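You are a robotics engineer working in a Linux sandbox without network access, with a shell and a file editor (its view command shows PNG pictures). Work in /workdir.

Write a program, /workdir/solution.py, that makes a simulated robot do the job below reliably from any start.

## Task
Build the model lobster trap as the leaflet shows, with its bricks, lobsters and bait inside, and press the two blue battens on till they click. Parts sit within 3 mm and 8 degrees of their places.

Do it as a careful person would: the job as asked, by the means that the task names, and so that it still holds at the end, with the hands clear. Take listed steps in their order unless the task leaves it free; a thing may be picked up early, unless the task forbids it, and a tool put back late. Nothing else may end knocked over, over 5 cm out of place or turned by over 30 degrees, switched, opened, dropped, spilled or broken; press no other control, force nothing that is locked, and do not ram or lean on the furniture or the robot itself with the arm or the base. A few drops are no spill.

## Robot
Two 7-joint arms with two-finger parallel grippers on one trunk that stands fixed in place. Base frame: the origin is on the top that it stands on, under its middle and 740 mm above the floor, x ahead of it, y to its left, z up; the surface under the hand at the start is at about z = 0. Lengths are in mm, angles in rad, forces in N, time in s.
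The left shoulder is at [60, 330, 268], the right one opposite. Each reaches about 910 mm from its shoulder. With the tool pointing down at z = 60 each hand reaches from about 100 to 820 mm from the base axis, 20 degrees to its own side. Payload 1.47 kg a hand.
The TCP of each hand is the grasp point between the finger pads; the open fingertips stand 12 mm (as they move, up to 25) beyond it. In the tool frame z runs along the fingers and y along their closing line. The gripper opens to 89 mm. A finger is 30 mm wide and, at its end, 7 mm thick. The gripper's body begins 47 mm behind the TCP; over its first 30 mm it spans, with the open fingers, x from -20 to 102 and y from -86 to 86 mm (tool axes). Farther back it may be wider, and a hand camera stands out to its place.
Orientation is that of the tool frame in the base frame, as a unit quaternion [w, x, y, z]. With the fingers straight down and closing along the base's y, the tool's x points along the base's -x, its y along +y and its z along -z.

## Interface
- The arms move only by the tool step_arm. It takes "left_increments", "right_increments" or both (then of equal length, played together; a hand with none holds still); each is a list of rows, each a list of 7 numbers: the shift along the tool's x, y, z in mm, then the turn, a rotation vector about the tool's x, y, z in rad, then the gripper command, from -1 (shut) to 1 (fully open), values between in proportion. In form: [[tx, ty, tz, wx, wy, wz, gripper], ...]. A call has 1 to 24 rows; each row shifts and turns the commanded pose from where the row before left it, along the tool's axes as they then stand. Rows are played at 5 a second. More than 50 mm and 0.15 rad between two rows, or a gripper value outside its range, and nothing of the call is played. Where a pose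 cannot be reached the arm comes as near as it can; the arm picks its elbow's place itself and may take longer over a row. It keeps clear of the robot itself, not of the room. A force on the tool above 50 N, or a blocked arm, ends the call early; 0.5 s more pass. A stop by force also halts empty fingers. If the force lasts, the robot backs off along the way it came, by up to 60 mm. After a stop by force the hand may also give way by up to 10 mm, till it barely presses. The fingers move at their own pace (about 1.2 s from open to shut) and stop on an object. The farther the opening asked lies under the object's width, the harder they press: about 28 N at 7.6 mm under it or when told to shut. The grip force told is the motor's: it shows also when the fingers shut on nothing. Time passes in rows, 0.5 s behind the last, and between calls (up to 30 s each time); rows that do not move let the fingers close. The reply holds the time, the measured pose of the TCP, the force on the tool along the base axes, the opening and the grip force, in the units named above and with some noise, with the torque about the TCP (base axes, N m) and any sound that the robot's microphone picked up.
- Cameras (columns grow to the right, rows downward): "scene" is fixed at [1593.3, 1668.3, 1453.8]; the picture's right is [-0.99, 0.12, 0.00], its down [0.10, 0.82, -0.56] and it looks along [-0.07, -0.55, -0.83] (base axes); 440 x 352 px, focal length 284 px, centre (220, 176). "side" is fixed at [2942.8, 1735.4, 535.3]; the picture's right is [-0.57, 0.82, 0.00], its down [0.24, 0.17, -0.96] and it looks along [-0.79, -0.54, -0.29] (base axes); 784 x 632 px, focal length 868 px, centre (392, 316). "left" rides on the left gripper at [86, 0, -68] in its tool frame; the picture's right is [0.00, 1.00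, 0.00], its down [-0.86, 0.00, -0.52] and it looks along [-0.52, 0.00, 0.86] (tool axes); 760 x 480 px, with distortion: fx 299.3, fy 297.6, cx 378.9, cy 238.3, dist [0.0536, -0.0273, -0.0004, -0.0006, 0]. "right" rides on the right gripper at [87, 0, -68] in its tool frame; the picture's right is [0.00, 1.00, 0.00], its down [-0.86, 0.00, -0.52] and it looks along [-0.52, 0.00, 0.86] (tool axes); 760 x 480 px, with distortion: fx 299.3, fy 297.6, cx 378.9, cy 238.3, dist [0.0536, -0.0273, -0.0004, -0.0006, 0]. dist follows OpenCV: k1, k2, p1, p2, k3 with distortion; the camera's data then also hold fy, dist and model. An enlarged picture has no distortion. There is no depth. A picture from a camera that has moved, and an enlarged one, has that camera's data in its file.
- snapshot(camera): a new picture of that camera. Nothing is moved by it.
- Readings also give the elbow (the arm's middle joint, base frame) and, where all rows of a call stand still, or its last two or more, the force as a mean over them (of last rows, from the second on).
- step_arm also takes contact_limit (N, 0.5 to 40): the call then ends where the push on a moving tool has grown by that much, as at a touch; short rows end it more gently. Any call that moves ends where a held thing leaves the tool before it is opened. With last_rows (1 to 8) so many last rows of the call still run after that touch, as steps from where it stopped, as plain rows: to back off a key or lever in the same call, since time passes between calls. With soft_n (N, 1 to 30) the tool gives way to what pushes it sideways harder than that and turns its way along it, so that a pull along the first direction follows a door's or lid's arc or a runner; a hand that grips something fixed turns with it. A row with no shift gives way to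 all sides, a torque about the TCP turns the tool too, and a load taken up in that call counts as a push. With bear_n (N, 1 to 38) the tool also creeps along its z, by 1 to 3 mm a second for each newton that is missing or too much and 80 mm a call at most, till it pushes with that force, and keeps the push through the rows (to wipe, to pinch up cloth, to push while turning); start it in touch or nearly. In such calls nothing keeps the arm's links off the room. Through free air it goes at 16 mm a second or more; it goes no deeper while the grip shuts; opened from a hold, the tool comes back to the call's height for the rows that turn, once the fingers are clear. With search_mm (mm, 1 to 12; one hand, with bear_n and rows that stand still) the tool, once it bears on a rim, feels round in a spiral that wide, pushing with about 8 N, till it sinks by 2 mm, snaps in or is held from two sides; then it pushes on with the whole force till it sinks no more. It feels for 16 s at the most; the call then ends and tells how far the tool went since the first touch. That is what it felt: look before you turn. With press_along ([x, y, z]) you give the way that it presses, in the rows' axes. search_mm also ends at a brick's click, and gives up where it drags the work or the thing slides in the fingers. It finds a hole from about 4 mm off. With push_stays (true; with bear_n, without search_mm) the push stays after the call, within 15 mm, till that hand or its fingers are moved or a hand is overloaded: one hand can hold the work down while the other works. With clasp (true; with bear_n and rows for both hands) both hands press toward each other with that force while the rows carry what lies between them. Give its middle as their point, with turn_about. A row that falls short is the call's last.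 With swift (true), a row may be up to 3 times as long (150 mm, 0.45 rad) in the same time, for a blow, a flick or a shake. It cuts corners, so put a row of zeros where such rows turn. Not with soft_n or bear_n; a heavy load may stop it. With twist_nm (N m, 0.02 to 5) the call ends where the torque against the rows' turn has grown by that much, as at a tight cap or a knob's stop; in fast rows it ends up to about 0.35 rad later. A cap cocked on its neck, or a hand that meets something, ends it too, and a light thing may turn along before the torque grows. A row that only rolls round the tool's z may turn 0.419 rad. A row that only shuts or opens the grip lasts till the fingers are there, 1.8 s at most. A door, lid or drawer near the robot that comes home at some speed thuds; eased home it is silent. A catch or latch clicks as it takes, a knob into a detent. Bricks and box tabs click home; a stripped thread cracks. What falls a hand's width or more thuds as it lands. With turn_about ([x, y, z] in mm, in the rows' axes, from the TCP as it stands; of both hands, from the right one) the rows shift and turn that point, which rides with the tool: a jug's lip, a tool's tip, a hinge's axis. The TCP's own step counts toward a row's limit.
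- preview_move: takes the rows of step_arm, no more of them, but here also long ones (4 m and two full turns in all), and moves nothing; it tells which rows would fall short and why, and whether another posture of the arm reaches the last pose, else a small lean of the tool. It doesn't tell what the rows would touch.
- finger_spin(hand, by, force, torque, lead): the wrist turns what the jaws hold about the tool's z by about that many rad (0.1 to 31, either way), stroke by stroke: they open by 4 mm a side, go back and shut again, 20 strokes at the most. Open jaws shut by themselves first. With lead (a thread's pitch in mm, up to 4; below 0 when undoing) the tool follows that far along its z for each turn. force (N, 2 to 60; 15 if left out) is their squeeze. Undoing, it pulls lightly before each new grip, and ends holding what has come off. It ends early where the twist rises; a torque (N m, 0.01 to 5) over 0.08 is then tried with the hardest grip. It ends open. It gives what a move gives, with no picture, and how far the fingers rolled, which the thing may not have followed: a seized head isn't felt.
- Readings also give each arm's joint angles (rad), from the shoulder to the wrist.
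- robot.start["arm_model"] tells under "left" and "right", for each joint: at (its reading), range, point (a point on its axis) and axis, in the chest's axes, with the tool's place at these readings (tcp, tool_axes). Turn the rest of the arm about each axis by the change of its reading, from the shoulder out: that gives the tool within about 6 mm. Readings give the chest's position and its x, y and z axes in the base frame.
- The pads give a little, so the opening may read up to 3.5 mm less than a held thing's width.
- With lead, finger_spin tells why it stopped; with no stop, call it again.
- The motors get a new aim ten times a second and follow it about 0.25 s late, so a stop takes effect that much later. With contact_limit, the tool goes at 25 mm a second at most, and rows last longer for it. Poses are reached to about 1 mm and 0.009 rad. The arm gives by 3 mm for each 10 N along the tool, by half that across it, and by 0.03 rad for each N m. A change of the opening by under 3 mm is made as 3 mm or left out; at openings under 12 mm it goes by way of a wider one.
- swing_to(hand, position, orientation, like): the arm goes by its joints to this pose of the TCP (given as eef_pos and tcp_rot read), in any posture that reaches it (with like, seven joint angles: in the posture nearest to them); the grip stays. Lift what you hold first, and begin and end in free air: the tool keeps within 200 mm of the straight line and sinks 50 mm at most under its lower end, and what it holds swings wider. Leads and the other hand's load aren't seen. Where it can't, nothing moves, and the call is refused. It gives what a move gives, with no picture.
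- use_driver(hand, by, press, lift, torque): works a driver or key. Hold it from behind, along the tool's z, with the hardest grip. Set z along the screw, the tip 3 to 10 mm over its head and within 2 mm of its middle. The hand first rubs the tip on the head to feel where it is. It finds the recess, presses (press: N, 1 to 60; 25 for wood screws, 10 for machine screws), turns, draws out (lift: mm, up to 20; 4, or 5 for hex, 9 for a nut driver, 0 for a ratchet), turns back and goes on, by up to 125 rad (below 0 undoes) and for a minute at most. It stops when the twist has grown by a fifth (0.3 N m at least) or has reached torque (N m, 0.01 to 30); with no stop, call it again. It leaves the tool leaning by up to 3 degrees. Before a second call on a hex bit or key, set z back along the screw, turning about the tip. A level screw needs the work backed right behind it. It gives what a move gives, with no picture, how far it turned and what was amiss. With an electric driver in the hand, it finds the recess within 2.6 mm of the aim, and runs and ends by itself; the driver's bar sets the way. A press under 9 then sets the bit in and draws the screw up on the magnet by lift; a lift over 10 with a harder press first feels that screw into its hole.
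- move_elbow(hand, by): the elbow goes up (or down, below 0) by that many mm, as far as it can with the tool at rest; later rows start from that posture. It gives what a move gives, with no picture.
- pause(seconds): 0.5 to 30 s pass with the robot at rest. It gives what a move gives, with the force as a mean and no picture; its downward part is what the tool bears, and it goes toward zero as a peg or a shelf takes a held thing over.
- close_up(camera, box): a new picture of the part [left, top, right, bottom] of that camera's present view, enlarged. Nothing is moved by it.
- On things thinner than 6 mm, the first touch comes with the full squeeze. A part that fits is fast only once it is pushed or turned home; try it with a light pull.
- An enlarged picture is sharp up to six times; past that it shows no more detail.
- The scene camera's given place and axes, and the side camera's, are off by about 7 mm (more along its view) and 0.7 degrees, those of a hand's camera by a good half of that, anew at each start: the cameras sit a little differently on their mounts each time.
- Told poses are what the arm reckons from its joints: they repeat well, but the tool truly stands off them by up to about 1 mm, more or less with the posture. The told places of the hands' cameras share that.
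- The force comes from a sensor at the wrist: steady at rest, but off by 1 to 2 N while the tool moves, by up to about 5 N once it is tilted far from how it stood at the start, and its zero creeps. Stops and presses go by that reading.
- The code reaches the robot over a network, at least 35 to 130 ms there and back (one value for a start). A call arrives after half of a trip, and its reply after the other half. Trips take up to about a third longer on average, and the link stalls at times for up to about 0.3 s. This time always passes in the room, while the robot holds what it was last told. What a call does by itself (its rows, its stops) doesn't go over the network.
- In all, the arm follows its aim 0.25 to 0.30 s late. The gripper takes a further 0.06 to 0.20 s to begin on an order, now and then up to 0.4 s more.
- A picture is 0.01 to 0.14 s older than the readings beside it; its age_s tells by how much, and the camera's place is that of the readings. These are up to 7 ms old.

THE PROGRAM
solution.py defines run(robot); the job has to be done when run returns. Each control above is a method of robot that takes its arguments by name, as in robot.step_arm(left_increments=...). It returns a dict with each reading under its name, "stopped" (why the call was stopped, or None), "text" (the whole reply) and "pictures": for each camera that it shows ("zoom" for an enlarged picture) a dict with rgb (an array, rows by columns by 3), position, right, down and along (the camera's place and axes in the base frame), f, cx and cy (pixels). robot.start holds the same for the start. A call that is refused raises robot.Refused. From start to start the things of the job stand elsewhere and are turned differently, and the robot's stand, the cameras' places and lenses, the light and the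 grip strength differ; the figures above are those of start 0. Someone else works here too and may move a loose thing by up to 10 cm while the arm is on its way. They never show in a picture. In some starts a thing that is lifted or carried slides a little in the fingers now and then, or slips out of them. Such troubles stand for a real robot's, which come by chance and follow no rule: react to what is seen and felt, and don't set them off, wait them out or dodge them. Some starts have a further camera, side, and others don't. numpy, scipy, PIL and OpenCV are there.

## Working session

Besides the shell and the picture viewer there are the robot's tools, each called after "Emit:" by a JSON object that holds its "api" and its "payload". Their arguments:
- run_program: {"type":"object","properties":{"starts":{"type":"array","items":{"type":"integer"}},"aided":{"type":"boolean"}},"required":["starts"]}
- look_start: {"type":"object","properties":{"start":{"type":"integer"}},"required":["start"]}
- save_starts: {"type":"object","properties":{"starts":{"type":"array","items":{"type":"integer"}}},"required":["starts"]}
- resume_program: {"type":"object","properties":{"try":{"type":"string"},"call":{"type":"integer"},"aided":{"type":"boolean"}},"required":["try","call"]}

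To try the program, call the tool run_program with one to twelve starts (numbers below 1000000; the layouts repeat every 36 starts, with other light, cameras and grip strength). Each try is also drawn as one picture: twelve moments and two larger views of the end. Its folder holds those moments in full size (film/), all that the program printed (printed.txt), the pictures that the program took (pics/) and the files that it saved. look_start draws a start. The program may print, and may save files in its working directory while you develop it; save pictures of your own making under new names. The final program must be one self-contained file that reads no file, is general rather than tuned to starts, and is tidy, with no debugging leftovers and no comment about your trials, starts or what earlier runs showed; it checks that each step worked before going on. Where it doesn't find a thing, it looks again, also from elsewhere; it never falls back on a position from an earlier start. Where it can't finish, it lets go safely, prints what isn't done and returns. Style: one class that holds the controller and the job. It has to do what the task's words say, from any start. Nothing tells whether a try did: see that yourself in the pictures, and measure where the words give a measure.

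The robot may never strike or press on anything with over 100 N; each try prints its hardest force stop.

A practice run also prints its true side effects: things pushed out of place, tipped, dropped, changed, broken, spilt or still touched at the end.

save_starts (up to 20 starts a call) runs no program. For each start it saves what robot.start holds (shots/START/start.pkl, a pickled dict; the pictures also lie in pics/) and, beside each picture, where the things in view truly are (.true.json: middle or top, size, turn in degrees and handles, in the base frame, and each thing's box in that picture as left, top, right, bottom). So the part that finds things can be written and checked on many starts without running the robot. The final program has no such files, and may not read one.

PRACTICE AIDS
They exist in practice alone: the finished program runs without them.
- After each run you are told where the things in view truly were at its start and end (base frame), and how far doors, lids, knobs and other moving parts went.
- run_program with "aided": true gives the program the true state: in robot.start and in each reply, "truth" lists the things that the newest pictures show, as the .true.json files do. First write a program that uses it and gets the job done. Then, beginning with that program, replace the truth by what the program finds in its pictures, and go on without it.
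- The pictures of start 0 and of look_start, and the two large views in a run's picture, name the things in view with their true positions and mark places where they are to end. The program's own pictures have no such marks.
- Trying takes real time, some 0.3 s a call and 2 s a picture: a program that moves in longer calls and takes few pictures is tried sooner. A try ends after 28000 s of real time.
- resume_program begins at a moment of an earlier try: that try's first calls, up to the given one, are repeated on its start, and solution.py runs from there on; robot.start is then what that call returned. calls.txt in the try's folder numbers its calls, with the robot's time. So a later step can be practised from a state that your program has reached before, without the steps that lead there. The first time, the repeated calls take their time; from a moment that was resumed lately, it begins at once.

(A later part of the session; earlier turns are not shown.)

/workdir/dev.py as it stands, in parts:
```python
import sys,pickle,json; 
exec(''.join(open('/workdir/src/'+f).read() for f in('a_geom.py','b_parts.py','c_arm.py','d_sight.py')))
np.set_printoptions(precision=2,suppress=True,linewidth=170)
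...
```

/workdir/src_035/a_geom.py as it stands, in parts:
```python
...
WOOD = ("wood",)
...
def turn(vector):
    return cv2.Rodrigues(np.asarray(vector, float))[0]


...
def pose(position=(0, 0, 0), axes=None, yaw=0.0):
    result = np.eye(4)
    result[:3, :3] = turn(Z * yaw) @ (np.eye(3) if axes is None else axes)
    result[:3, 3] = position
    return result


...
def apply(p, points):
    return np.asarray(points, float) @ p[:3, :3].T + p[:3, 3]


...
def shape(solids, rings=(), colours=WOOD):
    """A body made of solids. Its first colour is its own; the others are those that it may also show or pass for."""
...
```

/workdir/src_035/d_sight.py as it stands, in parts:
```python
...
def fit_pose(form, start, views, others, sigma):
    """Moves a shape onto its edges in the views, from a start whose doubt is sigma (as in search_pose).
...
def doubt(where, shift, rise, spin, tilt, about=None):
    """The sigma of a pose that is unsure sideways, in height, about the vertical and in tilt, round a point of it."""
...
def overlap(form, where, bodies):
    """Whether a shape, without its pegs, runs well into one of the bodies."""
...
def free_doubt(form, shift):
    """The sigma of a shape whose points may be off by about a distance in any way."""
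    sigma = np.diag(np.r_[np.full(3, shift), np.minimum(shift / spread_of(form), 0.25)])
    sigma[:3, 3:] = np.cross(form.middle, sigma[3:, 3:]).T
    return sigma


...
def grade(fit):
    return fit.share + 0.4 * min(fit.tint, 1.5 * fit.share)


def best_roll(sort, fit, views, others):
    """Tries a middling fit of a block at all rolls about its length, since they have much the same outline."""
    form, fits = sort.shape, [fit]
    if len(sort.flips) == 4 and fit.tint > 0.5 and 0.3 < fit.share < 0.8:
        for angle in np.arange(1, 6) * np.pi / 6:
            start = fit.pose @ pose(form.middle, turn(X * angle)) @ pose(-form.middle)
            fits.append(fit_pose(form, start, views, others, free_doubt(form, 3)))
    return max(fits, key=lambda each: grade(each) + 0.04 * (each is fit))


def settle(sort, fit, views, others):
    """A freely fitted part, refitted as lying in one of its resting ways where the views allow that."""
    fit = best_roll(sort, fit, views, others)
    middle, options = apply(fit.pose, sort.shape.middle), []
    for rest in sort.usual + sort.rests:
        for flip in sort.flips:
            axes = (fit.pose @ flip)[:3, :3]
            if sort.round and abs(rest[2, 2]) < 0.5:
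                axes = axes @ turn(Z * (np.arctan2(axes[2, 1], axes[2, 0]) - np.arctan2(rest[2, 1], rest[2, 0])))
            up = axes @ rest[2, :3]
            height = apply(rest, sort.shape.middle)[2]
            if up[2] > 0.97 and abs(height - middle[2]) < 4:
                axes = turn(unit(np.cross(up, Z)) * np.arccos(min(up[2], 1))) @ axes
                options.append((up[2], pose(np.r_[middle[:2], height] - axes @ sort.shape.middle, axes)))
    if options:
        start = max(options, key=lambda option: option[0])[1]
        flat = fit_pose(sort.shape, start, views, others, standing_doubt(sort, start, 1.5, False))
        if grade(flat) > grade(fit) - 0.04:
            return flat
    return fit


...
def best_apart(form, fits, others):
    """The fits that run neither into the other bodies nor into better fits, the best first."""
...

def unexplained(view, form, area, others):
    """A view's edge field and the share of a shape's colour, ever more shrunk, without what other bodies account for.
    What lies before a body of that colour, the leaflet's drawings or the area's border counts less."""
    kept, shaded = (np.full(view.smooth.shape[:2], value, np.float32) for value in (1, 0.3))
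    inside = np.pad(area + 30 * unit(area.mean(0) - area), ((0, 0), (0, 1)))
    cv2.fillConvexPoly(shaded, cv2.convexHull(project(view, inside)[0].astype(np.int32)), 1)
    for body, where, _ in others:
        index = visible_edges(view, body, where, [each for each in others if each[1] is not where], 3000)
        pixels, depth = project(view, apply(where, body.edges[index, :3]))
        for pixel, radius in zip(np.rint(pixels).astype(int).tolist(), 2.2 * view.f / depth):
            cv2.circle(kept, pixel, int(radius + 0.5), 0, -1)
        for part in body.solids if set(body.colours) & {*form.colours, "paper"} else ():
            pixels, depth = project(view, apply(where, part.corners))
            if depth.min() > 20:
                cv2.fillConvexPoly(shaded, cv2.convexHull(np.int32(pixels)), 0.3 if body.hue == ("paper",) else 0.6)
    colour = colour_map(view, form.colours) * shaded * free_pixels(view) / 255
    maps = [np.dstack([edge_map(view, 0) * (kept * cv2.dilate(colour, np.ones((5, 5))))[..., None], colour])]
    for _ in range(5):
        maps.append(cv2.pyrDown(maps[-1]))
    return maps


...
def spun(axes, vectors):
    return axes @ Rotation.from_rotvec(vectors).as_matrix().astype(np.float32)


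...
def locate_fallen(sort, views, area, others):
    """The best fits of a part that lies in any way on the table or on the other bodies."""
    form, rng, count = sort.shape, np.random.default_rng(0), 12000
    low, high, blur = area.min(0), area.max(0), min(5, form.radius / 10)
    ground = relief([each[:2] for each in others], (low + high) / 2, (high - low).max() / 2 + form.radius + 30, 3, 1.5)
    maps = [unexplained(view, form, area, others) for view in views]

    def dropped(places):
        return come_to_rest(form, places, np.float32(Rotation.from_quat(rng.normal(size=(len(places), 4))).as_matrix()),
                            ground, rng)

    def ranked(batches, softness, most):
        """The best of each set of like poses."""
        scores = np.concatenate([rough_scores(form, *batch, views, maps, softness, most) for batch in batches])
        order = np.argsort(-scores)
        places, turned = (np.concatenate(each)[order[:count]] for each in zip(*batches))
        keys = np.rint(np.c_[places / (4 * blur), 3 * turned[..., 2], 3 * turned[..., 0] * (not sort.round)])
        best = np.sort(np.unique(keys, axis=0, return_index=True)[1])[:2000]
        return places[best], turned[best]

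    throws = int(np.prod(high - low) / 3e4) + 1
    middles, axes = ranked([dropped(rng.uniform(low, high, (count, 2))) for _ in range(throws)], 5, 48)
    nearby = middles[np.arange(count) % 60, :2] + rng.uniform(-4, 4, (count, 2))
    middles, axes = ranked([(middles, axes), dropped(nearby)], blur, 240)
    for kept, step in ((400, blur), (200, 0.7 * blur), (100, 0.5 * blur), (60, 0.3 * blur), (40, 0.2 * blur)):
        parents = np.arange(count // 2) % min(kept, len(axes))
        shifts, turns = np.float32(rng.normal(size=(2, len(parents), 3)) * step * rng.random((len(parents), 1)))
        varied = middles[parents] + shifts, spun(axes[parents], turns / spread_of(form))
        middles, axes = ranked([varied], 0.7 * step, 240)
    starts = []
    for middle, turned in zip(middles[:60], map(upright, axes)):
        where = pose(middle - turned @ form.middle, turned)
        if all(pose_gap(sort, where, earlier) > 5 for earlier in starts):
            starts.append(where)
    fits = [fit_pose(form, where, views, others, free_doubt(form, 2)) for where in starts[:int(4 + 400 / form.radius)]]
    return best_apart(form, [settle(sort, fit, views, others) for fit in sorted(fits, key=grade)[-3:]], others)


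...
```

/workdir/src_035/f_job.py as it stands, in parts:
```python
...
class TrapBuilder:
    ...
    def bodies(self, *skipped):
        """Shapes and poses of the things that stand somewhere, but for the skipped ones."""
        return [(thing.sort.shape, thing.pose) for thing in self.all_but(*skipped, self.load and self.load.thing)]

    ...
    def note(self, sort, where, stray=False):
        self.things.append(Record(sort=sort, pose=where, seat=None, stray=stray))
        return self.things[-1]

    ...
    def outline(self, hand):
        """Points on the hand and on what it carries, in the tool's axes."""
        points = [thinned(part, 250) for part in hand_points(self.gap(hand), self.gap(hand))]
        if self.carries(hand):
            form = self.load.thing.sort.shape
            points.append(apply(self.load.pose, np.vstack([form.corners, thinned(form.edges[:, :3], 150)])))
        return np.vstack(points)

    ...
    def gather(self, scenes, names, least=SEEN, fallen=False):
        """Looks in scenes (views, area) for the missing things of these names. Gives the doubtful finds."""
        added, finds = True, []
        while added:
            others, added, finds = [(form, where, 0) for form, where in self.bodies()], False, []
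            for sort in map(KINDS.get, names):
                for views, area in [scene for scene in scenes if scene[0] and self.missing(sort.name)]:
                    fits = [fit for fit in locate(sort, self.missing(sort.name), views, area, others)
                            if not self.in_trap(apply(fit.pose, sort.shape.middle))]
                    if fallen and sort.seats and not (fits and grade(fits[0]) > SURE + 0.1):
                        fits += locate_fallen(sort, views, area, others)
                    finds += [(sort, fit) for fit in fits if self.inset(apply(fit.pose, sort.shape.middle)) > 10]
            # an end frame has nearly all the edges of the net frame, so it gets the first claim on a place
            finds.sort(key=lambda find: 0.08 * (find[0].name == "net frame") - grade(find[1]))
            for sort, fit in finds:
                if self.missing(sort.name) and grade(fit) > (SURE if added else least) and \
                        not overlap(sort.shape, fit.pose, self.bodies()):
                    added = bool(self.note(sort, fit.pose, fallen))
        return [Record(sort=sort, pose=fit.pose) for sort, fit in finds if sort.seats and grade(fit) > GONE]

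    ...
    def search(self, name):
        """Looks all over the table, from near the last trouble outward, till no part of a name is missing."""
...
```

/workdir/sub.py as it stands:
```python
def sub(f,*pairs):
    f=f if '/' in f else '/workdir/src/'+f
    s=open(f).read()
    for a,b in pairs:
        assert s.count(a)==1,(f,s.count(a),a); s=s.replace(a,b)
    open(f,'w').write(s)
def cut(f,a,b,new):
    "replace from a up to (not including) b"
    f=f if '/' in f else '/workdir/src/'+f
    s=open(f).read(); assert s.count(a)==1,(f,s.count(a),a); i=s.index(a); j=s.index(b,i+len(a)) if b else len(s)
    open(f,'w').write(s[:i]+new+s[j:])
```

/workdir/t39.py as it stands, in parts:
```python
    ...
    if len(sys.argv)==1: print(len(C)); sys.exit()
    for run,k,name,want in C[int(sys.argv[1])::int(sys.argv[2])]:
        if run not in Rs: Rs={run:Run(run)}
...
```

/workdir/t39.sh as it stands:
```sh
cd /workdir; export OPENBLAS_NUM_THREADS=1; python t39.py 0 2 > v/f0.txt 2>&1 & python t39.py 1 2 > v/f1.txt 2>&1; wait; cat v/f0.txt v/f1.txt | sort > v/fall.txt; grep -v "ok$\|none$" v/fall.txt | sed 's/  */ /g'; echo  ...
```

```bash
cd /workdir && cat > e1.py <<'EOF'
from sub import *
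sub('d_sight.py',
('''def best_roll(sort, fit, views, others):
    """Tries a middling fit of a block at all rolls about its length, since they have much the same outline."""
    form, fits = sort.shape, [fit]
    if len(sort.flips) == 4 and fit.tint > 0.5 and 0.3 < fit.share < 0.8:
        for angle in np.arange(1, 6) * np.pi / 6:
            start = fit.pose @ pose(form.middle, turn(X * angle)) @ pose(-form.middle)
            fits.append(fit_pose(form, start, views, others, free_doubt(form, 3)))
    return max(fits, key=lambda each: grade(each) + 0.04 * (each is fit))
''','''def best_rival(sort, fit, views, others):
    """Also tries the poses that look much like a fit: a block at other rolls, a frame the other way up."""
    form, turns, centre = sort.shape, [], sort.shape.edges[:, :3].mean(0)
    if len(sort.flips) == 4 and fit.tint > 0.5 and 0.3 < fit.share < 0.8:
        turns = [X * angle for angle in np.arange(1, 6) * np.pi / 6]
    elif len(sort.flips) == 2 and form.colours == WOOD and fit.share > 0.3:
        turns = [X * np.pi]
    starts = [fit.pose @ pose(centre, turn(vector)) @ pose(-centre) for vector in turns]
    fits = [fit] + [fit_pose(form, start, views, others, free_doubt(form, 3)) for start in starts]
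    return max(fits, key=lambda each: grade(each) + 0.008 * len(turns) * (each is fit))
'''),
('fit = best_roll(sort','fit = best_rival(sort'),
('''def unexplained(view, form''','''def as_seen(body, views, others):
    """A body as the views show it, since a standing wooden one leans in its holes when something lies against it."""
    form, where, growth = body
    if form.colours != WOOD or form.corners[:, 2].min() > -1:
        return body
    fit = fit_pose(form, where, views, [each for each in others if each is not body], doubt(where, 1, 0.5, 0.005, 0.05))
    return form, fit.pose if fit.share > 0.5 and fit.count > 100 else where, growth


def unexplained(view, form'''),
('''    low, high, blur = area.min(0), area.max(0), min(5, form.radius / 10)
''','''    low, high, blur = area.min(0), area.max(0), min(5, form.radius / 10)
    others = [as_seen(body, views, others) for body in others]
'''),
('''    throws = int(''','''    def overturned(places, turned):
        offset = np.float32(form.edges[:, :3].mean(0) - form.middle)
        flipped = [spun(turned, axis * np.pi) for axis in (X, Y, Z)]
        return [(places + (turned - each) @ offset, each) for each in flipped]

    throws = int('''),
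('''        middles, axes = ranked([varied], 0.7 * step, 240)
''','''        middles, axes = ranked([varied] + overturned(middles[:kept], axes[:kept]), 0.7 * step, 240)
'''),
('''    return best_apart(form, [settle(sort, fit, views, others) for fit in sorted(fits, key=grade)[-3:]], others)
''','''    fits = [settle(sort, fit, views, others) for fit in sorted(fits, key=grade)[-3:]]
    return best_apart(form, [fit for fit in fits if apply(fit.pose, form.corners)[:, 2].min() > -4], others)
'''))
EOF
python e1.py; cat > t60.py <<'EOF'
"subset of t39: t60.py part nparts pattern"
import sys,re
s=open('t39.py').read().replace("C[int(sys.argv[1])::int(sys.argv[2])]","[c for c in C if re.search(sys.argv[3],'%s#%d'%c[:2])][int(sys.argv[1])::int(sys.argv[2])]")
exec(s)
EOF
cat > t60.sh <<'EOF'
cd /workdir; export OPENBLAS_NUM_THREADS=1; python t60.py 0 2 "$1" > v/f0.txt 2>&1 & python t60.py 1 2 "$1" > v/f1.txt 2>&1; wait; cat v/f0.txt v/f1.txt | sort | sed 's/  */ /g; s/03._start//'
EOF
bash t60.sh 't(259|264|265|273|192|190)'
```

```text
190 166 lath want [526. -34. 107.] got [525. -34. 107.] g 1.31 5.4s ok
190 86 side panel want [553. -34. 55.] got [551. -35. 54.] g 1.24 6.4s ok
190 94 side panel want [553. -34. 55.] got [551. -35. 54.] g 1.23 6.5s ok
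192 149 end frame want [444. 107. 75.] got [444. 107. 74.] g 1.23 6.0s ok
192 187 net frame want [476. -94. 67.] got [469. -57. 51.] g 0.66 6.6s MISS
192 190 net frame want [476. -94. 67.] got [476. -95. 66.] g 1.14 7.3s ok
192 195 side panel want [ 397. -619. 6.] got [ 397. -620. 5.] g 1.21 5.3s ok
192 200 net frame want [ 147. -592. 8.] got [ 147. -593. 7.] g 1.26 4.3s ok
192 92 side panel want [ 509. -241. 37.] got [ 509. -242. 36.] g 1.20 5.5s ok
259 96 side panel want [506. 3. 38.] got [506. 3. 37.] g 1.21 6.0s ok
264 169 net frame want [459. 261. 72.] got [450. 149. 57.] g 0.30 5.7s MISS
264 173 net frame want [459. 261. 72.] got g 0.00 5.2s MISS
264 176 net frame want [459. 261. 72.] got [457. 147. 69.] g 0.31 5.5s MISS
264 181 net frame want [459. 261. 72.] got [468. 270. 68.] g 0.47 5.4s MISS
264 184 net frame want [] got [ 520. -108. 70.] g 0.56 6.0s none
264 187 net frame want [] got g 0.00 6.6s none
264 197 net frame want [459. 261. 72.] got [503. 296. 73.] g 0.21 4.3s MISS
264 201 net frame want [459. 261. 72.] got [459. 261. 72.] g 1.18 5.9s ok
264 216 net frame want [459. 261. 72.] got [459. 262. 71.] g 1.06 6.5s ok
264 58 lobster want [623. 177. 30.] got [623. 177. 29.] g 1.11 5.1s ok
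265 135 net frame want [478. 213. 54.] got [478. 212. 53.] g 1.11 6.7s ok
265 137 net frame want [478. 213. 54.] got [478. 213. 53.] g 1.13 6.2s ok
265 140 net frame want [478. 213. 54.] got g 0.00 6.1s MISS
265 146 net frame want [] got g 0.00 4.3s none
265 150 net frame want [] got [224. 632. 37.] g 0.21 4.5s none
265 166 net frame want [478. 213. 54.] got [478. 212. 53.] g 1.16 7.1s ok
265 169 net frame want [478. 213. 54.] got [478. 212. 53.] g 1.11 7.3s ok
273 151 net frame want [ 624. -105. 72.] got [ 625. -105. 71.] g 1.11 6.4s ok
273 154 net frame want [ 624. -105. 72.] got [ 625. -105. 72.] g 1.13 6.2s ok
273 160 net frame want [] got [553. -16. 65.] g 0.61 5.6s none
273 165 net frame want [ 624. -105. 72.] got [641. -99. 64.] g 0.65 6.1s MISS
273 169 net frame want [ 624. -105. 72.] got [ 625. -105. 71.] g 1.13 6.5s ok
273 172 net frame want [ 624. -105. 72.] got [ 625. -105. 72.] g 1.15 6.3s ok
273 179 net frame want [] got [ 568. -414. 69.] g 0.23 4.7s none
273 192 net frame want [ 624. -105. 72.] got [509. -59. 47.] g 0.41 7.1s MISS
273 205 net frame want [ 624. -105. 72.] got [ 624. -105. 71.] g 1.13 8.1s ok
273 88 side panel want [ 485. -220. 27.] got [ 486. -220. 26.] g 1.16 6.4s ok
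```

```bash
cd /workdir && cat > e2.py <<'EOF'
from sub import *
sub('f_job.py',
('''            others, added, finds = [(form, where, 0) for form, where in self.bodies()], False, []
''','''            others, added, finds = [(form, where, 0) for form, where in self.bodies()], [], []
'''),
('''                        not overlap(sort.shape, fit.pose, self.bodies()):
                    added = bool(self.note(sort, fit.pose, fallen))
''','''                        not overlap(sort.shape, fit.pose, added):
                    added.append((sort.shape, self.note(sort, fit.pose, fallen).pose))
'''))
EOF
python e2.py; bash t39.sh
```

```text
033_start184 94 lath want [ 552. -253. 30.] got [ 550. -149. 31.] g 0.38 5.1s MISS
033_start184 95 lath want [ 552. -253. 30.] got [ 550. -157. 30.] g 0.46 5.7s MISS
033_start192 187 net frame want [476. -94. 67.] got [469. -57. 51.] g 0.66 7.5s MISS
035_start264 169 net frame want [459. 261. 72.] got [450. 149. 57.] g 0.30 5.6s MISS
035_start264 173 net frame want [459. 261. 72.] got g 0.00 4.9s MISS
035_start264 176 net frame want [459. 261. 72.] got [457. 147. 69.] g 0.31 5.1s MISS
035_start264 181 net frame want [459. 261. 72.] got [468. 270. 68.] g 0.47 5.0s MISS
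035_start264 197 net frame want [459. 261. 72.] got [503. 296. 73.] g 0.21 4.0s MISS
035_start265 140 net frame want [478. 213. 54.] got g 0.00 5.9s MISS
035_start273 165 net frame want [ 624. -105. 72.] got [641. -99. 64.] g 0.65 6.2s MISS
035_start273 192 net frame want [ 624. -105. 72.] got [509. -59. 47.] g 0.41 7.4s MISS
ok 65 none 8
```

```bash
cd /workdir && sed -n 562,840p src/f_job.py
```

```text
    def stance(self, thing, where, among=None, gone=()):
        grounds = grounds_at(self.bodies(thing, *gone), apply(where, thing.sort.shape.middle))
        return stance(thing.sort, where, grounds, self.tall(), self.arm, self.shunned, among)

    def table_room(self, thing):
        """For each cell of the table, how far it is from the table's edge and from anything but one thing."""
        rows, columns = self.bare_table.shape
        heights = relief(self.bodies(thing) + [(TRUNK, pose())], REACH.min(0) + 760, 760, CELL, 0).heights
        empty = self.bare_table.T & (heights[:columns, :rows] == 0)
        return cv2.distanceTransform(np.uint8(empty), cv2.DIST_L2, 5) * CELL

    def free_spots(self, thing, axes, room, hands):
        """For each hand, the two best poses in its reach in which a part that is turned so would lie on the bare table.
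        Each comes with the room round it."""
        form, spots = thing.sort.shape, []
        points, half = (thinned(form.edges[:, :3], 120) - form.middle) @ axes.T, int(form.radius / CELL) + 1
        footprint = np.zeros((2 * half + 1,) * 2, np.uint8)
        footprint[tuple(np.rint(points[:, :2] / CELL).astype(int).T + half)] = 1
        room = cv2.erode(room, footprint, borderValue=0).ravel()[self.bare_table.T.ravel()]
        places = REACH.min(0) + CELL * np.argwhere(self.bare_table.T)
        height = -((form.corners - form.middle) @ axes[2]).min()
        for hand in hands:
            merits = np.minimum(room, 70) - 500 * (room < 10)
            merits -= 0.2 * np.abs(np.linalg.norm(places - self.arm[hand].points[0, :2], axis=1) - 430)
            for _ in range(2):
                best = np.argmax(merits)
                spots.append((placed(thing.sort, axes, np.r_[places[best], height]), room[best]))
                merits[np.linalg.norm(places - places[best], axis=1) < 100] = -np.inf
        return spots

    def layings(self, thing, take, turns, drop):
        """Batches of transfers that let a part go just above the bare table in some turns, the best spots first."""
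        room, hands = self.table_room(thing), sorted(HANDS, key=lambda each: -HANDS[each] * middle_of(thing)[1])
        for spots in zip(*(self.free_spots(thing, axes, room, hands) for axes in turns)):
            stances = [self.stance(thing, shifted(where, Z * drop), take.groups)
                       for where, around in spots if around >= 10]
            yield [plan for each in stances for plan in islice(transfers(thing.sort, take, each, HANDS), 1)]

    def handover(self, thing, take, give):
        """Transfers that bring a part to its goal by way of the other hand, if need be there and back; or None."""
        for passes in (1, 2) if thing.sort.shape.radius > 60 else ():
            chains = []
            for (hand, side), yaw in product(HANDS.items(), (0, -0.5, 0.5)):
                axes = turn(Z * yaw) @ turn(X * side * np.pi / 4)
                turns = [axes @ turn(Y * np.pi), axes][-passes:]
                stances = [take, *(self.stance(thing, placed(thing.sort, each, MEETING)) for each in turns), give]
                chains += relays(thing.sort, stances, hand if passes == 1 else other(hand))
            if chains:
                return min(chains, key=cost_of)
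        return None

    def detour(self, thing, take, give):
        """A transfer that lays a part on a free spot, turned so that it can be brought to its goal from there, and
        the cost of the whole way; or None. Failing that, one that lets it tip over there."""
        sort, spins = thing.sort, [turn(Z * k * np.pi / 4) for k in range(8)]
        turns = [spin @ rest[:3, :3] for spin in spins for rest in sort.rests]
        for drop in (0, 8):
            for firsts in self.layings(thing, take, turns, drop):
                options = [(first, first.cost + 1.5 * second.cost) for first in firsts for second in islice(
                    transfers(sort, self.stance(thing, shifted(first.goal, -Z * drop), give.groups), give, HANDS), 1)]
                if options:
                    return min(options, key=lambda option: option[1])
        hinges = (X, -X) if sort.shape.radius > 60 else (X, -X, Y, -Y)
        for tilt in (0.6, 1.25):
            leans = [turn(hinge * tilt) @ sort.rests[0][:3, :3] for hinge in hinges]
            for firsts in self.layings(thing, take, [spin @ lean for spin in spins for lean in leans], 9):
                if firsts:
                    return min(firsts, key=lambda first: first.cost), 100
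        return None

    def choose(self, sort, goal):
        """The next part of a sort, its transfers, and whether they end at the goal; or None. Stray parts go first."""
        for stray in (True, False):
            things, options = [thing for thing in self.loose(sort.name) if thing.stray == stray], []
            gives = [self.stance(thing, goal, firm_holds(sort)) for thing in things]
            for thing, give in zip(things, gives):
                direct = transfers(sort, self.stance(thing, thing.pose, give.groups), give, HANDS)
                options += [(plan.cost, thing, [plan], True) for plan in islice(direct, 1)]
            for thing, give in zip(things, gives):
                if all(option[0] > AWKWARD for option in options) and give.groups \
                        and (take := self.stance(thing, thing.pose)).groups:
                    if plans := self.handover(thing, take, give):
                        options.append((cost_of(plans) + REGRIP, thing, plans, True))
                    elif laying := self.detour(thing, take, give):
                        options.append((laying[1] + REGRIP, thing, laying[:1], False))
            if options:
                return min(options, key=lambda option: option[0])[1:]
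        return None

    def shoving(self, thing):
        """A hand, a tool pose and a level shift from it that push a part to where it can be gripped; or None."""
        middle, bodies, points = middle_of(thing), self.bodies(thing), apply(thing.pose, thing.sort.skin)
        grounds, under = grounds_at(bodies, middle, 220), relief(bodies, middle, 330, 2, -2)
        x, y = np.linalg.svd((points - middle)[:, :2], full_matrices=False)[2][0]
        for length in range(40, 200, 30):
            options = []
            for shift in circle(length, 48) @ turn(Z * np.arctan2(y, x)).T:
                if headroom(under, points + np.linspace(0, shift, 20)[:, None]).min() < -3 or \
                        self.inset(middle + shift) < 55 or not len(tools := pushes(points, shift, grounds)):
                    continue
                for hand in HANDS if self.stance(thing, shifted(thing.pose, shift * (1 - 15 / length))).groups else ():
                    for cost, tool in zip(reach_costs(self.arm[hand], tools, self.tall(), grounds[2]), tools):
                        if cost < AWKWARD and not any(np.allclose(tool, failed, atol=5) for failed in self.shunned):
                            options.append((cost + 3 * tool[2, 2], hand, tool, shift))
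            if options:
                return min(options, key=lambda option: option[0])[1:]
        return None

    def lying_over(self, thing, where, gone=()):
        """The parts that would be in the way of a thing that is lowered to a pose or lifted from it."""
        height = apply(where, thing.sort.shape.middle)[2]
        return [each for each in self.all_but(thing, *gone) if each.sort.seats and covers(each, thing.sort, where)
                and (each.seat is None or corners_of(each)[:, 2].min() > height)]

    def free(self, thing, where, among, gone):
        """Whether a thing in a pose could be gripped and lifted if some parts were gone."""
        return not self.lying_over(thing, where, gone) and bool(self.stance(thing, where, among, gone).groups)

    def hindrances(self, thing, where, among=None):
        """The parts to take off, in their order, before a thing in a pose is free; None if that won't do."""
        point, gone = apply(where, thing.sort.shape.middle), []

        def distance(part):
            return np.linalg.norm((apply(part.pose, part.sort.skin) - point)[:, :2], axis=1).min()

        while not self.free(thing, where, among, gone):
            near = [each for each in self.all_but(thing, *gone) if each.sort.seats and distance(each) < 90]
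            near.sort(key=distance)
            parts = self.lying_over(thing, where, gone)
            parts = parts or [each for each in near if self.free(thing, where, among, gone + [each])]
            parts += [each for each in near if corners_of(each)[:, 2].max() > point[2] + 30]
            parts += [top for each in parts for top in self.lying_over(each, each.pose, gone)]
            movable = (each for each in parts if not clicked_home(each) and self.free(each, each.pose, None, gone))
            part = next(movable, None)
            if not part:
                return None
            gone.append(part)
        return gone

    # ------------------------------------------------------------ taking a part

    def seize(self, thing, plan, check):
        """Goes down onto the planned hold, with a last check of the part's place on the way, and shuts the fingers."""
        hand, above = plan.hand, standoff_of(thing, plan)

        def approach(distance, step=5.0):
            return self.feel_to(hand, backed(thing.pose @ plan.flip @ plan.hold, distance), step)

        if not approach(above):
            raise Setback(f"something is in the way to the {thing.sort.name}")
        check()
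        if not (approach(above - 6) and approach(0, 3.5)):
            raise Setback(f"the fingers don't get round the {thing.sort.name}")
        self.set_fingers(hand, 0)
        gap = self.readings[hand + "_finger_gap"]
        if not max(plan.width - 5, 2) < gap < plan.width + 2.5:
            self.set_fingers(hand, plan.opening)
            raise Setback(f"the fingers didn't get hold of the {thing.sort.name}")
        thing.stray = True
        self.load = Record(hand=hand, thing=thing, pose=invert(plan.hold), gap=gap, width=plan.width,
                           origin=self.tool(hand) @ invert(plan.hold), seat=None, goal=None, tries=0)

    def way_out(self, thing, plan):
        """The least level shift after which a part can be lifted without catching on the fitted ones."""
        middle, shifts = middle_of(thing), np.vstack([circle(radius, 12) for radius in (0, 4, 8, 13, 20, 30)])
        ground = relief([(each.sort.shape, each.pose) for each in self.fitted()], middle, 170, 1.5, 3)
        caught = (headroom(ground, apply(thing.pose, thing.sort.skin)[:, None, None] + shifts[:, None]) < -19).mean(0)
        grounds = grounds_at(self.bodies(thing), middle)
        free, _ = hand_room(grounds, plan.width, plan.tool[:3, :3], plan.tool[:3, 3] + shifts)
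        return shifts[np.argmin(caught + np.linalg.norm(shifts, axis=1) / np.where(free, 3000, 1))]

    def pick(self, thing, plan, watched):
        """Takes a part up. If its goal is to be watched, the other hand goes there first."""
        hand, planned, self.focus = plan.hand, thing.pose, middle_of(thing)
        close = self.touches_trap(thing)
        aside, self.jostled = self.way_out(thing, plan) * close, self.jostled or close

        def check(shift=1.5):
            if not self.refit(thing, [self.look(hand, corners_of(thing, 25))], shift) or \
                    pose_gap(thing.sort, thing.pose, planned) > 8:
                raise Setback(f"the {thing.sort.name} isn't where it was")

        with self.trying(plan.tool):
            self.opening[hand] = plan.opening
            self.hover(hand, plan.tool, standoff_of(thing, plan))
            if watched:
                with suppress(NoWay):
                    self.watch(other(hand), thing.sort, plan.goal, plan.hold)
            check(3)
            self.seize(thing, plan, check)
        if aside.any():
            self.feel_to(hand, shifted(self.tool(hand), aside + Z * 3), 2.5, 4)
        self.rise(hand)

    def hand_over(self, first, second):
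        """Passes the carried part to the other hand."""
        load, thing, form = self.load, self.load.thing, self.load.thing.sort.shape

        def check():
            sigma = doubt(thing.pose, 1.5, 1.5, 0.01, 0.01, form.middle)
            fit = fit_pose(form, thing.pose, [self.look(second.hand, corners_of(thing, 25))], [], sigma)
            thing.pose = fit.pose if grade(fit) > SEEN else thing.pose

        with self.trying(second.tool):
            self.travel(first.hand, first.goal @ invert(load.pose))
            self.opening[second.hand] = second.opening
            self.travel(second.hand, backed(second.tool, 120), low=second.tool)
            thing.pose = self.tool(first.hand) @ load.pose
            if not self.fit_load([self.look(each, corners_of(thing, 25)) for each in HANDS]):
                raise Setback(f"the {thing.sort.name} isn't to be seen in the hand")
            thing.pose = self.tool(first.hand) @ load.pose
            second.flip = invert(first.goal) @ second.tool @ invert(second.hold)
            self.seize(thing, second, check)
        self.load.origin = self.free_spots(thing, second.goal[:3, :3], self.table_room(thing), [second.hand])[0][0]
        self.set_fingers(first.hand, slack_opening(first.width))
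        self.retreat(first.hand)

    def lay_down(self, thing, plan):
        """Takes a part up, lays it on the table as planned, and looks how it has come to lie."""
        self.pick(thing, plan, False)
        self.set_down(plan.goal)
        self.review(self.focus, thing.sort.shape.radius + 90)

    def clear_away(self, thing):
        """Lays a part that is in the way, or hard to get at, on the table."""
        aloft = self.stance(thing, shifted(self.floor.pose @ thing.sort.seats[0], Z * CRUISE), firm_holds(thing.sort))
        laying = self.detour(thing, self.stance(thing, thing.pose), aloft)
        if not laying:
            raise Setback(f"a {thing.sort.name} is in the way and can't be taken off")
        self.set_seat(thing, None)
        self.lay_down(thing, laying[0])

    def shove(self, hand, tool, shift):
        """Pushes a part along with the shut fingertips."""
        self.jostled = True
        with self.trying(tool):
            self.set_fingers(hand, 0)
            self.hover(hand, tool)
            if not (self.feel_to(hand, shifted(tool, Z * 20)) and self.feel_to(hand, tool, 2.5, 5)):
                raise Setback("the fingertips don't get down behind a part")
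        if not self.feel_to(hand, shifted(tool, shift), force=5):
            self.shunned.append(tool)
        self.feel_to(hand, shifted(self.tool(hand), -8 * unit(shift)))
        self.rise(hand)
        self.review(self.focus + shift / 2)

    def make_room(self, thing, goal):
        """Takes away what crowds a part's goal; or gets the part, which the fingers can't get at, into the open."""
        parts = self.hindrances(thing, goal, firm_holds(thing.sort))
        if parts == []:
            if push := self.shoving(thing):
                return self.shove(*push)
            parts = self.hindrances(thing, thing.pose)
            parts = parts and parts + [thing]
        if not parts:
            raise Setback(f"the fingers can't get at the {thing.sort.name} or its seat")
        for each in parts:
            self.clear_away(each)

    def fetch(self, sort, seat):
        """Gets a part of a sort into a hand, held so that it can go into the seat; or makes a move toward that."""
        goal = self.floor.pose @ seat
        thing, plans, final = self.choose(sort, goal) or (self.loose(sort.name)[0], None, False)
        self.focus = middle_of(thing)
        if not plans or self.lying_over(thing, goal):
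            self.make_room(thing, goal)
        elif final:
            self.pick(thing, plans[0], len(plans) == 1)
            for first, second in pairwise(plans):
                self.hand_over(first, second)
            self.load.seat, self.load.goal = seat, invert(self.floor.pose) @ plans[-1].goal
        else:
            self.lay_down(thing, plans[0])

    # ------------------------------------------------------------ setting a part down

    def faces(self, hand, point):
        """Whether a hand's camera has a point well in view."""
```

```bash
cd /workdir && cat src/e_plan.py; cat t_fetch.py; cat t58.py
```

```text
# ---------------------------------------------------------------- choosing how to hold a part

STEEPEST = np.radians(54)
CRUISE = 140


def other(hand):
    return "left" if hand == "right" else "right"


def slack_opening(width):
    """The least opening that lets a part go."""
    return max(width + 5, 13)


@lru_cache(maxsize=None)
def holds_of(name):
    """The ways to hold a kind of part, in groups of one orientation: tool axes, TCP places and costs (part's frame),
    a few samples of the holds, and the sample that stands for each hold."""
    groups = []
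    for way in KINDS[name].grips:
        tip, start = tip_depth(way.width), Z if way.axis[0] else np.cross(X, way.axis)
        base = way.width / 100 + max(0, abs(way.target[0]) - 20) / 30
        for angle in np.arange(24) * np.pi / 12:
            for sign in SIDES:
                along = turn(way.axis * angle) @ start
                axes = np.c_[np.cross(sign * way.axis, along), sign * way.axis, along]
                x, _, z = ((way.points - way.target) @ axes).T
                slide, depth = (a.ravel() for a in np.meshgrid(way.slides, np.arange(-4, 20.0)))
                under = (np.abs(x - slide[:, None]) < 15) & (z < depth[:, None] - 0.4) & (z > depth[:, None] - 40)
                cover = under.sum(1) / min(len(x), 150)
                good = (cover > 0.3) & (depth < z[np.abs(x) < 20].max() + 4.5)
                cost = 1.2 * (1 - np.minimum(under.sum(1) / under[good].sum(1).max(initial=1), 1)) + np.abs(slide) / 30
                places = way.target + np.c_[slide, 0 * slide, depth - tip] @ axes.T
                if good.any():
                    _, samples, sample_of = np.unique(np.rint(slide[good] / 27), return_index=True, return_inverse=True)
                    groups.append(Record(width=way.width, firm=way.firm, axes=axes, places=places[good],
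                                         costs=(base + cost - 0.004 * depth)[good],
                                         samples=samples, sample_of=sample_of))
    return groups


def firm_holds(sort):
    return {g for g, group in enumerate(holds_of(sort.name)) if group.firm}


def like_poses(sort, where):
    """The poses in which a part would look the same."""
    if not sort.round:
        return [where @ flip for flip in sort.flips]
    count = 12 if abs(where[2, 2]) > 0.9 else 2
    return [where @ pose(yaw=np.arctan2(where[2, 1], where[2, 0]) + 2 * np.pi * k / count) for k in range(count)]


def lowest(points, cell):
    """Of the points over each cell of the ground, the lowest."""
    points = points[np.argsort(points[:, 2])]
    return points[np.unique(np.floor(points[:, :2] / cell) @ (1, 1000), return_index=True)[1]]


def grounds_at(bodies, point, half=120):
    """Height maps round a point for fingers in a tight spot, for fingers with room, and for the rest of the hand."""
    return [relief(bodies, point, *sizes) for sizes in ((half, 1, 1.2), (half, 1, 4.5), (half + 180, 3, 7))]


def hand_room(grounds, width, axes, places):
    """For a hand at these places: whether it is free, and whether there is room to open wider."""
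    fingers, rest = (lowest(points @ axes.T, cell) + places[:, None]
                     for points, cell in zip(hand_points(width, width and slack_opening(width)), (2.0, 6.0)))
    free = (headroom(grounds[0], fingers) > 1.4) & (headroom(grounds[2], rest) > 7)
    return free, headroom(grounds[1], fingers) > 1.4


def reach_costs(arm, tools, tall, ground, lift=60):
    """The cost of having an arm at these tool poses and lifted above them.
    Its links must keep off the tall balls, its wrist off the ground, and its hand off the shoulders' columns."""
    raised = tools.copy()
    raised[:, 2, 3] = np.maximum(tools[:, 2, 3] + lift, 200)
    joints, room, gap = clear_postures(arm, np.concatenate([tools, raised]), tall)
    room, gap = (each.reshape(2, -1).min(0) for each in (room, gap))
    aside = ball_gap(moved_balls(tools, HAND_BALLS), COLUMN_BALLS)
    across = np.maximum(0, -tools[:, 1, 3] * np.sign(arm.points[0, 1])) / 300
    costs = across + 0.6 * np.abs(joints[:len(tools), 2]) + 2 * np.maximum(0, 0.5 - room)
    costs += np.maximum(0, 1 - gap / 20) + np.maximum(0, 3 - gap / 3) + np.maximum(0, 2.5 - aside / 16)
    above = wrist_room(arm, joints[:len(tools)], ground)
    return np.where((room > 0.12) & (gap > -2) & (aside > 0) & (above > 0), costs, np.inf)


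def stance(sort, place, grounds, tall, arms, shunned, among=None):
    """One end of a transfer, where a part has a pose: the groups of holds (among some) that are free there and, for
    each hand and group, each hold's cost at the best of the like poses and which pose that is. Shunned are tool poses
    that have failed."""
    poses, tried, tools = like_poses(sort, place), [], []
    for g, group in enumerate(holds_of(sort.name)):
        for w, where in enumerate(poses) if among is None or g in among else ():
            axes = where[:3, :3] @ group.axes
            tilt = np.arccos(np.clip(-axes[2, 2], -1, 1))
            if tilt < STEEPEST:
                places = apply(where, group.places)
                free, roomy = hand_room(grounds, group.width, axes, places)
                if free.any():
                    costs = np.where(free, np.where(roomy, 0, 0.3) + 1.2 * tilt, np.inf)
                    costs += sum(np.linalg.norm(places - tool[:3, 3], axis=1) < 7
                                 for tool in shunned if (axes * tool[:3, :3]).sum() > 2.95)
                    tried.append((g, w, costs, len(tools) + group.sample_of))
                    tools += [pose(each, axes) for each in places[group.samples]]
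    result, lift = {hand: {} for hand in arms}, max(CRUISE - apply(place, sort.shape.corners)[:, 2].min(), 60)
    for hand, arm in arms.items() if tried else ():
        reach = reach_costs(arm, np.array(tools), tall, grounds[2], lift)
        for g, w, costs, index in tried:
            best, which = result[hand].get(g, (np.inf, 0))
            result[hand][g] = np.minimum(best, costs + reach[index]), np.where(costs + reach[index] < best, w, which)
    groups = {g for costs in result.values() for g in costs if np.isfinite(costs[g][0]).any()}
    return Record(where=place, poses=poses, grounds=grounds, groups=groups, costs=result)


@lru_cache(maxsize=None)
def widest_opening(name, g, k):
    """How wide the fingers may open at a hold for the part's own sake; 0 if the hand would run into the part."""
    group = holds_of(name)[g]
    points = apply(invert(pose(group.places[k], group.axes)), KINDS[name].skin)
    least, wide = slack_opening(group.width), min(group.width + 10, OPEN)
    if depth_in(finger_solids(group.width, least), points).max() > 0.5 or \
            depth_in(body_solids(group.width) + CAMERA_SOLIDS, points).max() > -4:
        return 0
    return max(wide, least) if depth_in(finger_solids(wide, wide), points).max() < -2.5 else least


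def transfers(sort, take, give, hands):
    """Ways to bring a part from one stance to another in one grip, the best first."""
    groups, ranked = holds_of(sort.name), []
    for hand in hands:
        for g in take.costs[hand].keys() & give.costs[hand].keys():
            costs = groups[g].costs + take.costs[hand][g][0] + give.costs[hand][g][0]
            ranked += [(costs[k], hand, g, k) for k in np.flatnonzero(np.isfinite(costs))]
    for cost, hand, g, k in sorted(ranked):
        if widest_opening(sort.name, g, k):
            group, start = groups[g], take.poses[take.costs[hand][g][1][k]]
            hold = pose(group.places[k], group.axes)
            tool = start @ hold
            roomy = hand_room(take.grounds, group.width, tool[:3, :3], tool[None, :3, 3])[1][0]
            yield Record(cost=cost, hand=hand, hold=hold, width=group.width, flip=invert(take.where) @ start,
                         tool=tool, goal=give.poses[give.costs[hand][g][1][k]],
                         opening=widest_opening(sort.name, g, k) if roomy else slack_opening(group.width))


def hands_apart(first, second):
    """Whether the hand that ends one transfer in the air is clear of the hand that begins the next one."""
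    step, opened = invert(first.goal @ first.hold) @ second.tool, slack_opening(first.width)
    points = np.vstack([thinned(part, 250) for part in hand_points(second.width, second.opening)])
    solids = finger_solids(first.width, opened) + body_solids(opened) + CAMERA_SOLIDS
    return step[2, 2] < 0.4 and depth_in(solids, apply(step, points)).max() < -10


def cost_of(plans):
    return sum(plan.cost for plan in plans)


def relays(sort, stances, hand):
    """Chains of transfers from stance to stance, by a hand and the other one in turn, the best first."""
    chains = [[]]
    for take, give in pairwise(stances):
        plans = islice(transfers(sort, take, give, [hand]), 0, 200 if chains else 0, 4)
        fitting = (islice((chain + [plan] for chain in chains if not chain or hands_apart(chain[-1], plan)), 1)
                   for plan in plans)
        chains, hand = sorted((chain for found in fitting for chain in found), key=cost_of), other(hand)
    return chains


def covers(thing, sort, where):
    """Whether a thing stands in the way of a part that is lowered to a pose or lifted from it."""
    ground = relief([(thing.sort.shape, thing.pose)], apply(where, sort.shape.middle), sort.shape.radius + 5, 2, -2)
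    return headroom(ground, apply(where, sort.skin)) < -4


def pushes(points, shift, grounds):
    """Tool poses from which the shut fingertips can push a part, given by its points, along a level shift."""
    heading, tools = turn(Z * np.arctan2(shift[1], shift[0])), []
    points = points @ heading
    middle = points.mean(0)
    for yaw, tilt in product(np.arange(4) * np.pi / 2, (0, -0.3, 0.3, -0.55, 0.55, -0.8, 0.8)):
        axes = turn(Z * yaw) @ turn(X * (np.pi + tilt))
        fingers = hand_points(0, 0)[0] @ axes.T
        bottom = fingers[:, 2].min()
        place = middle - Z * (2 + bottom) - fingers[fingers[:, 2] < bottom + 4].mean(0) * (1, 1, 0)
        tips = (fingers + place)[fingers[:, 2] + place[2] < points[:, 2].max() + 2]
        ahead = points[(tips[:, 1].min() - 3 < points[:, 1]) & (points[:, 1] < tips[:, 1].max() + 3)]
        place = heading @ (place + X * (ahead[:, 0].min() - tips[:, 0].max() - 5))
        if hand_room(grounds, 0, heading @ axes, np.linspace(place, place + shift, 16))[0].all():
            tools.append(pose(place, heading @ axes))
    return np.array(tools)


def backed(tool, distance):
    """A tool pose, moved upward along the faces of the fingers."""
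    across = tool[:3, 1]
    return shifted(tool, distance * unit(Z - across * across[2]))


def placed(sort, axes, point):
    """The pose of a part that is turned so and has its middle at a point."""
    return pose(point - axes @ sort.shape.middle, axes)
"t_fetch.py RUN k...: what fetch would do"
from rp import *
def rel(b,p): return apply(invert(b.floor.pose),p).round()
def dry(b,tag=''):
    out=[]
    def pick(thing,plan,w):
        close=any(b.in_trap(p,15) for p in apply(thing.pose,thinned(thing.sort.skin,100)))
        out.append('pick %s@%s %s c%.2f w%d tilt%.0f close%d out%s'%(thing.sort.name,rel(b,middle_of(thing)),plan.hand,plan.cost,plan.width,np.degrees(np.arccos(-plan.tool[2,2])),close,b.way_out(thing,plan).round() if close else '')); b.load=Record(thing=thing,hand=plan.hand)
    b.pick=pick; b.hand_over=lambda a,c: out.append('over %.2f'%c.cost); b.set_down=lambda g: out.append('down %s z%s'%(g[:3,3].round(),g[:3,2])); b.review=lambda *a:0
    b.shove=lambda h,t,s: out.append('shove %s %s z%s by %s'%(h,rel(b,t[:3,3]),t[:3,2],(s@b.floor.pose[:3,:3]).round()))
    sort,seat=b.open_seats()[0]; t0=time.process_time()
    if b.missing(sort.name): print(tag,sort.name,'missing'); return
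    try: b.fetch(sort,seat)
    except Setback as e: out.append('SETBACK %s'%e)
    print(tag,sort.name,'%.1fs'%(time.process_time()-t0),*out,sep=' | ',flush=True)
if __name__=='__main__':
    R=Run.__new__(Run); R.dir='/workdir/runs/'+sys.argv[1]
    ks=list(map(int,sys.argv[2:])) or sorted(int(f.split('state')[-1][:-4]) for f in glob.glob(R.dir+'/state*.pkl'))
    for k in ks: dry(R.state(k),k)
from top import *
b=state('035_start259',int(sys.argv[1])); sort,seat=b.open_seats()[0]
thing,plans,final=b.choose(sort,b.floor.pose@seat); p=plans[0]; print(p.hand,p.tool)
arm=b.arm[p.hand]
for sw in (0,-.31):
    q,room=postures(arm,p.tool[None],sw); print(q,room); B=link_balls(arm,q)[0]
    for t in b.things:
        pts=apply(t.pose,t.sort.skin); g=(np.linalg.norm(B[:,None,:3]-pts,axis=2).min(1)-B[:,3])
        if g.min()<30: print(t.sort.name,middle_of(t),g.argmin(),g.min())
    print(B[9:].round().tolist())
```

```bash
cd /workdir && export OPENBLAS_NUM_THREADS=1; grep -h "^def wrist_room" -A12 src/*.py; python t58.py 147; python t_fetch.py 035_start257 290; cat top.py; cat t_all.py | head -30; cat t_plan.py | head -40
```

```text
def wrist_room(arm, joints, ground):
    """How far the wrist stays above a height map, for rows of joint angles."""
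    underside = np.vstack([circle(np.sin(angle), 12) - Z * np.cos(angle) for angle in (0.25, 0.7, 1.3)])
    balls = link_balls(arm, joints)[:, -5:, None]
    return headroom(ground, balls[..., :3] + balls[..., 3:] * underside).min(1)


def clear_postures(arm, targets, tall):
    """Postures with the elbow swivelled where that keeps the links off the tall balls, their leeway, and that gap."""
    joints, room = postures(arm, targets)
    gap = link_gap(arm, joints, tall)
    for swivel in (0.75, -0.5):
        tight = np.flatnonzero((gap < 15) & (room > 0))
left [[  0.96  -0.05   0.26 703.79]
 [ -0.05  -1.    -0.01 259.08]
 [  0.26   0.    -0.97  26.7 ]
 [  0.     0.     0.     1.  ]]
[[ 0.11  0.71  0.    1.73 -0.04  0.44  0.1 ]] [1.23]
[[289.0, 304.0, 457.0, 72.0], [340.0, 299.0, 456.0, 65.0], [391.0, 293.0, 455.0, 65.0], [427.0, 289.0, 413.0, 62.0], [462.0, 285.0, 371.0, 62.0], [497.0, 281.0, 329.0, 62.0], [532.0, 277.0, 287.0, 62.0], [567.0, 273.0, 245.0, 62.0], [515.0, 229.0, 298.0, 48.0], [560.0, 224.0, 244.0, 48.0], [616.0, 267.0, 208.0, 58.0], [665.0, 261.0, 171.0, 58.0]]
[[ 0.39  0.74 -0.31  1.72  0.38  0.47 -0.18]] [1.22]
[[282.0, 255.0, 451.0, 72.0], [333.0, 247.0, 450.0, 65.0], [384.0, 239.0, 449.0, 65.0], [421.0, 241.0, 409.0, 62.0], [457.0, 244.0, 368.0, 62.0], [494.0, 247.0, 327.0, 62.0], [531.0, 249.0, 286.0, 62.0], [567.0, 252.0, 246.0, 62.0], [527.0, 199.0, 300.0, 48.0], [573.0, 203.0, 248.0, 48.0], [616.0, 257.0, 209.0, 58.0], [665.0, 261.0, 171.0, 58.0]]
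290 | end frame | 26.2s | SETBACK the fingers can't get at the end frame or its seat
from rp import *
def topview(b,centre,half=260,extra=(),out='v/a.png'):
    g=relief(b.bodies(),centre,half,1,0); im=cv2.applyColorMap(np.uint8(np.clip(g.heights*2,0,255)),cv2.COLORMAP_TURBO)
    for pts,col in extra:
        for p in pts: cv2.circle(im,(int(p[1]-g.corner[1]),int(p[0]-g.corner[0])),1,col,-1)
    cv2.imwrite(out,cv2.resize(im[::-1,::-1],None,fx=1.4,fy=1.4))
def state(run,k):
    R=Run.__new__(Run); R.dir='/workdir/runs/'+run; return R.state(k)
"t_all.py RUN.. : plan the whole job offline from the first state"
from t_plan import *
for run in sys.argv[1:]:
    b=Run(run).state(); out=[]
    for name in PARTS:
        for seat in KINDS[name].seats:
            sort=KINDS[name]
            if not b.loose(name): out.append(name+' MISSING'); continue
            for n in range(4):
                try: thing,plans,final=b.choose(sort,b.floor.pose@seat)
                except Setback as e: out.append(name+' FAIL'); final=None; break
                out.append('%s:%s'%(name[:3],'+'.join('%s%.1f'%(p.hand[0],p.cost) for p in plans))+('' if final else '>'))
                thing.pose=plans[-1].goal; thing.stray=True
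                if final: thing.seat=seat; break
    print(run,*out)
from rp import *
def show(b,name,k=0):
    sort=KINDS[name]; t0=time.process_time()
    try: thing,plans,final=b.choose(sort,b.floor.pose@sort.seats[k])
    except Setback as e: print(name,'SETBACK',e,'%.1fs'%(time.process_time()-t0)); return
    for p in plans: print(name,p.hand,round(p.cost,2),p.width,p.opening,middle_of(thing).round(),'z',p.tool[:3,2],'to',apply(p.goal,sort.shape.middle).round(),'z',(p.goal@p.hold)[:3,2],final,'%.1fs'%(time.process_time()-t0))
    return thing,plans,final
if __name__=='__main__':
    b=Run(sys.argv[1]).state(int(sys.argv[2]))
    for t in b.things: print(t.sort.name,middle_of(t).round(),t.pose[:3,2],t.pose[:3,0],t.seat is not None)
    show(b,sys.argv[3],int(sys.argv[4]) if len(sys.argv)>4 else 0)
```

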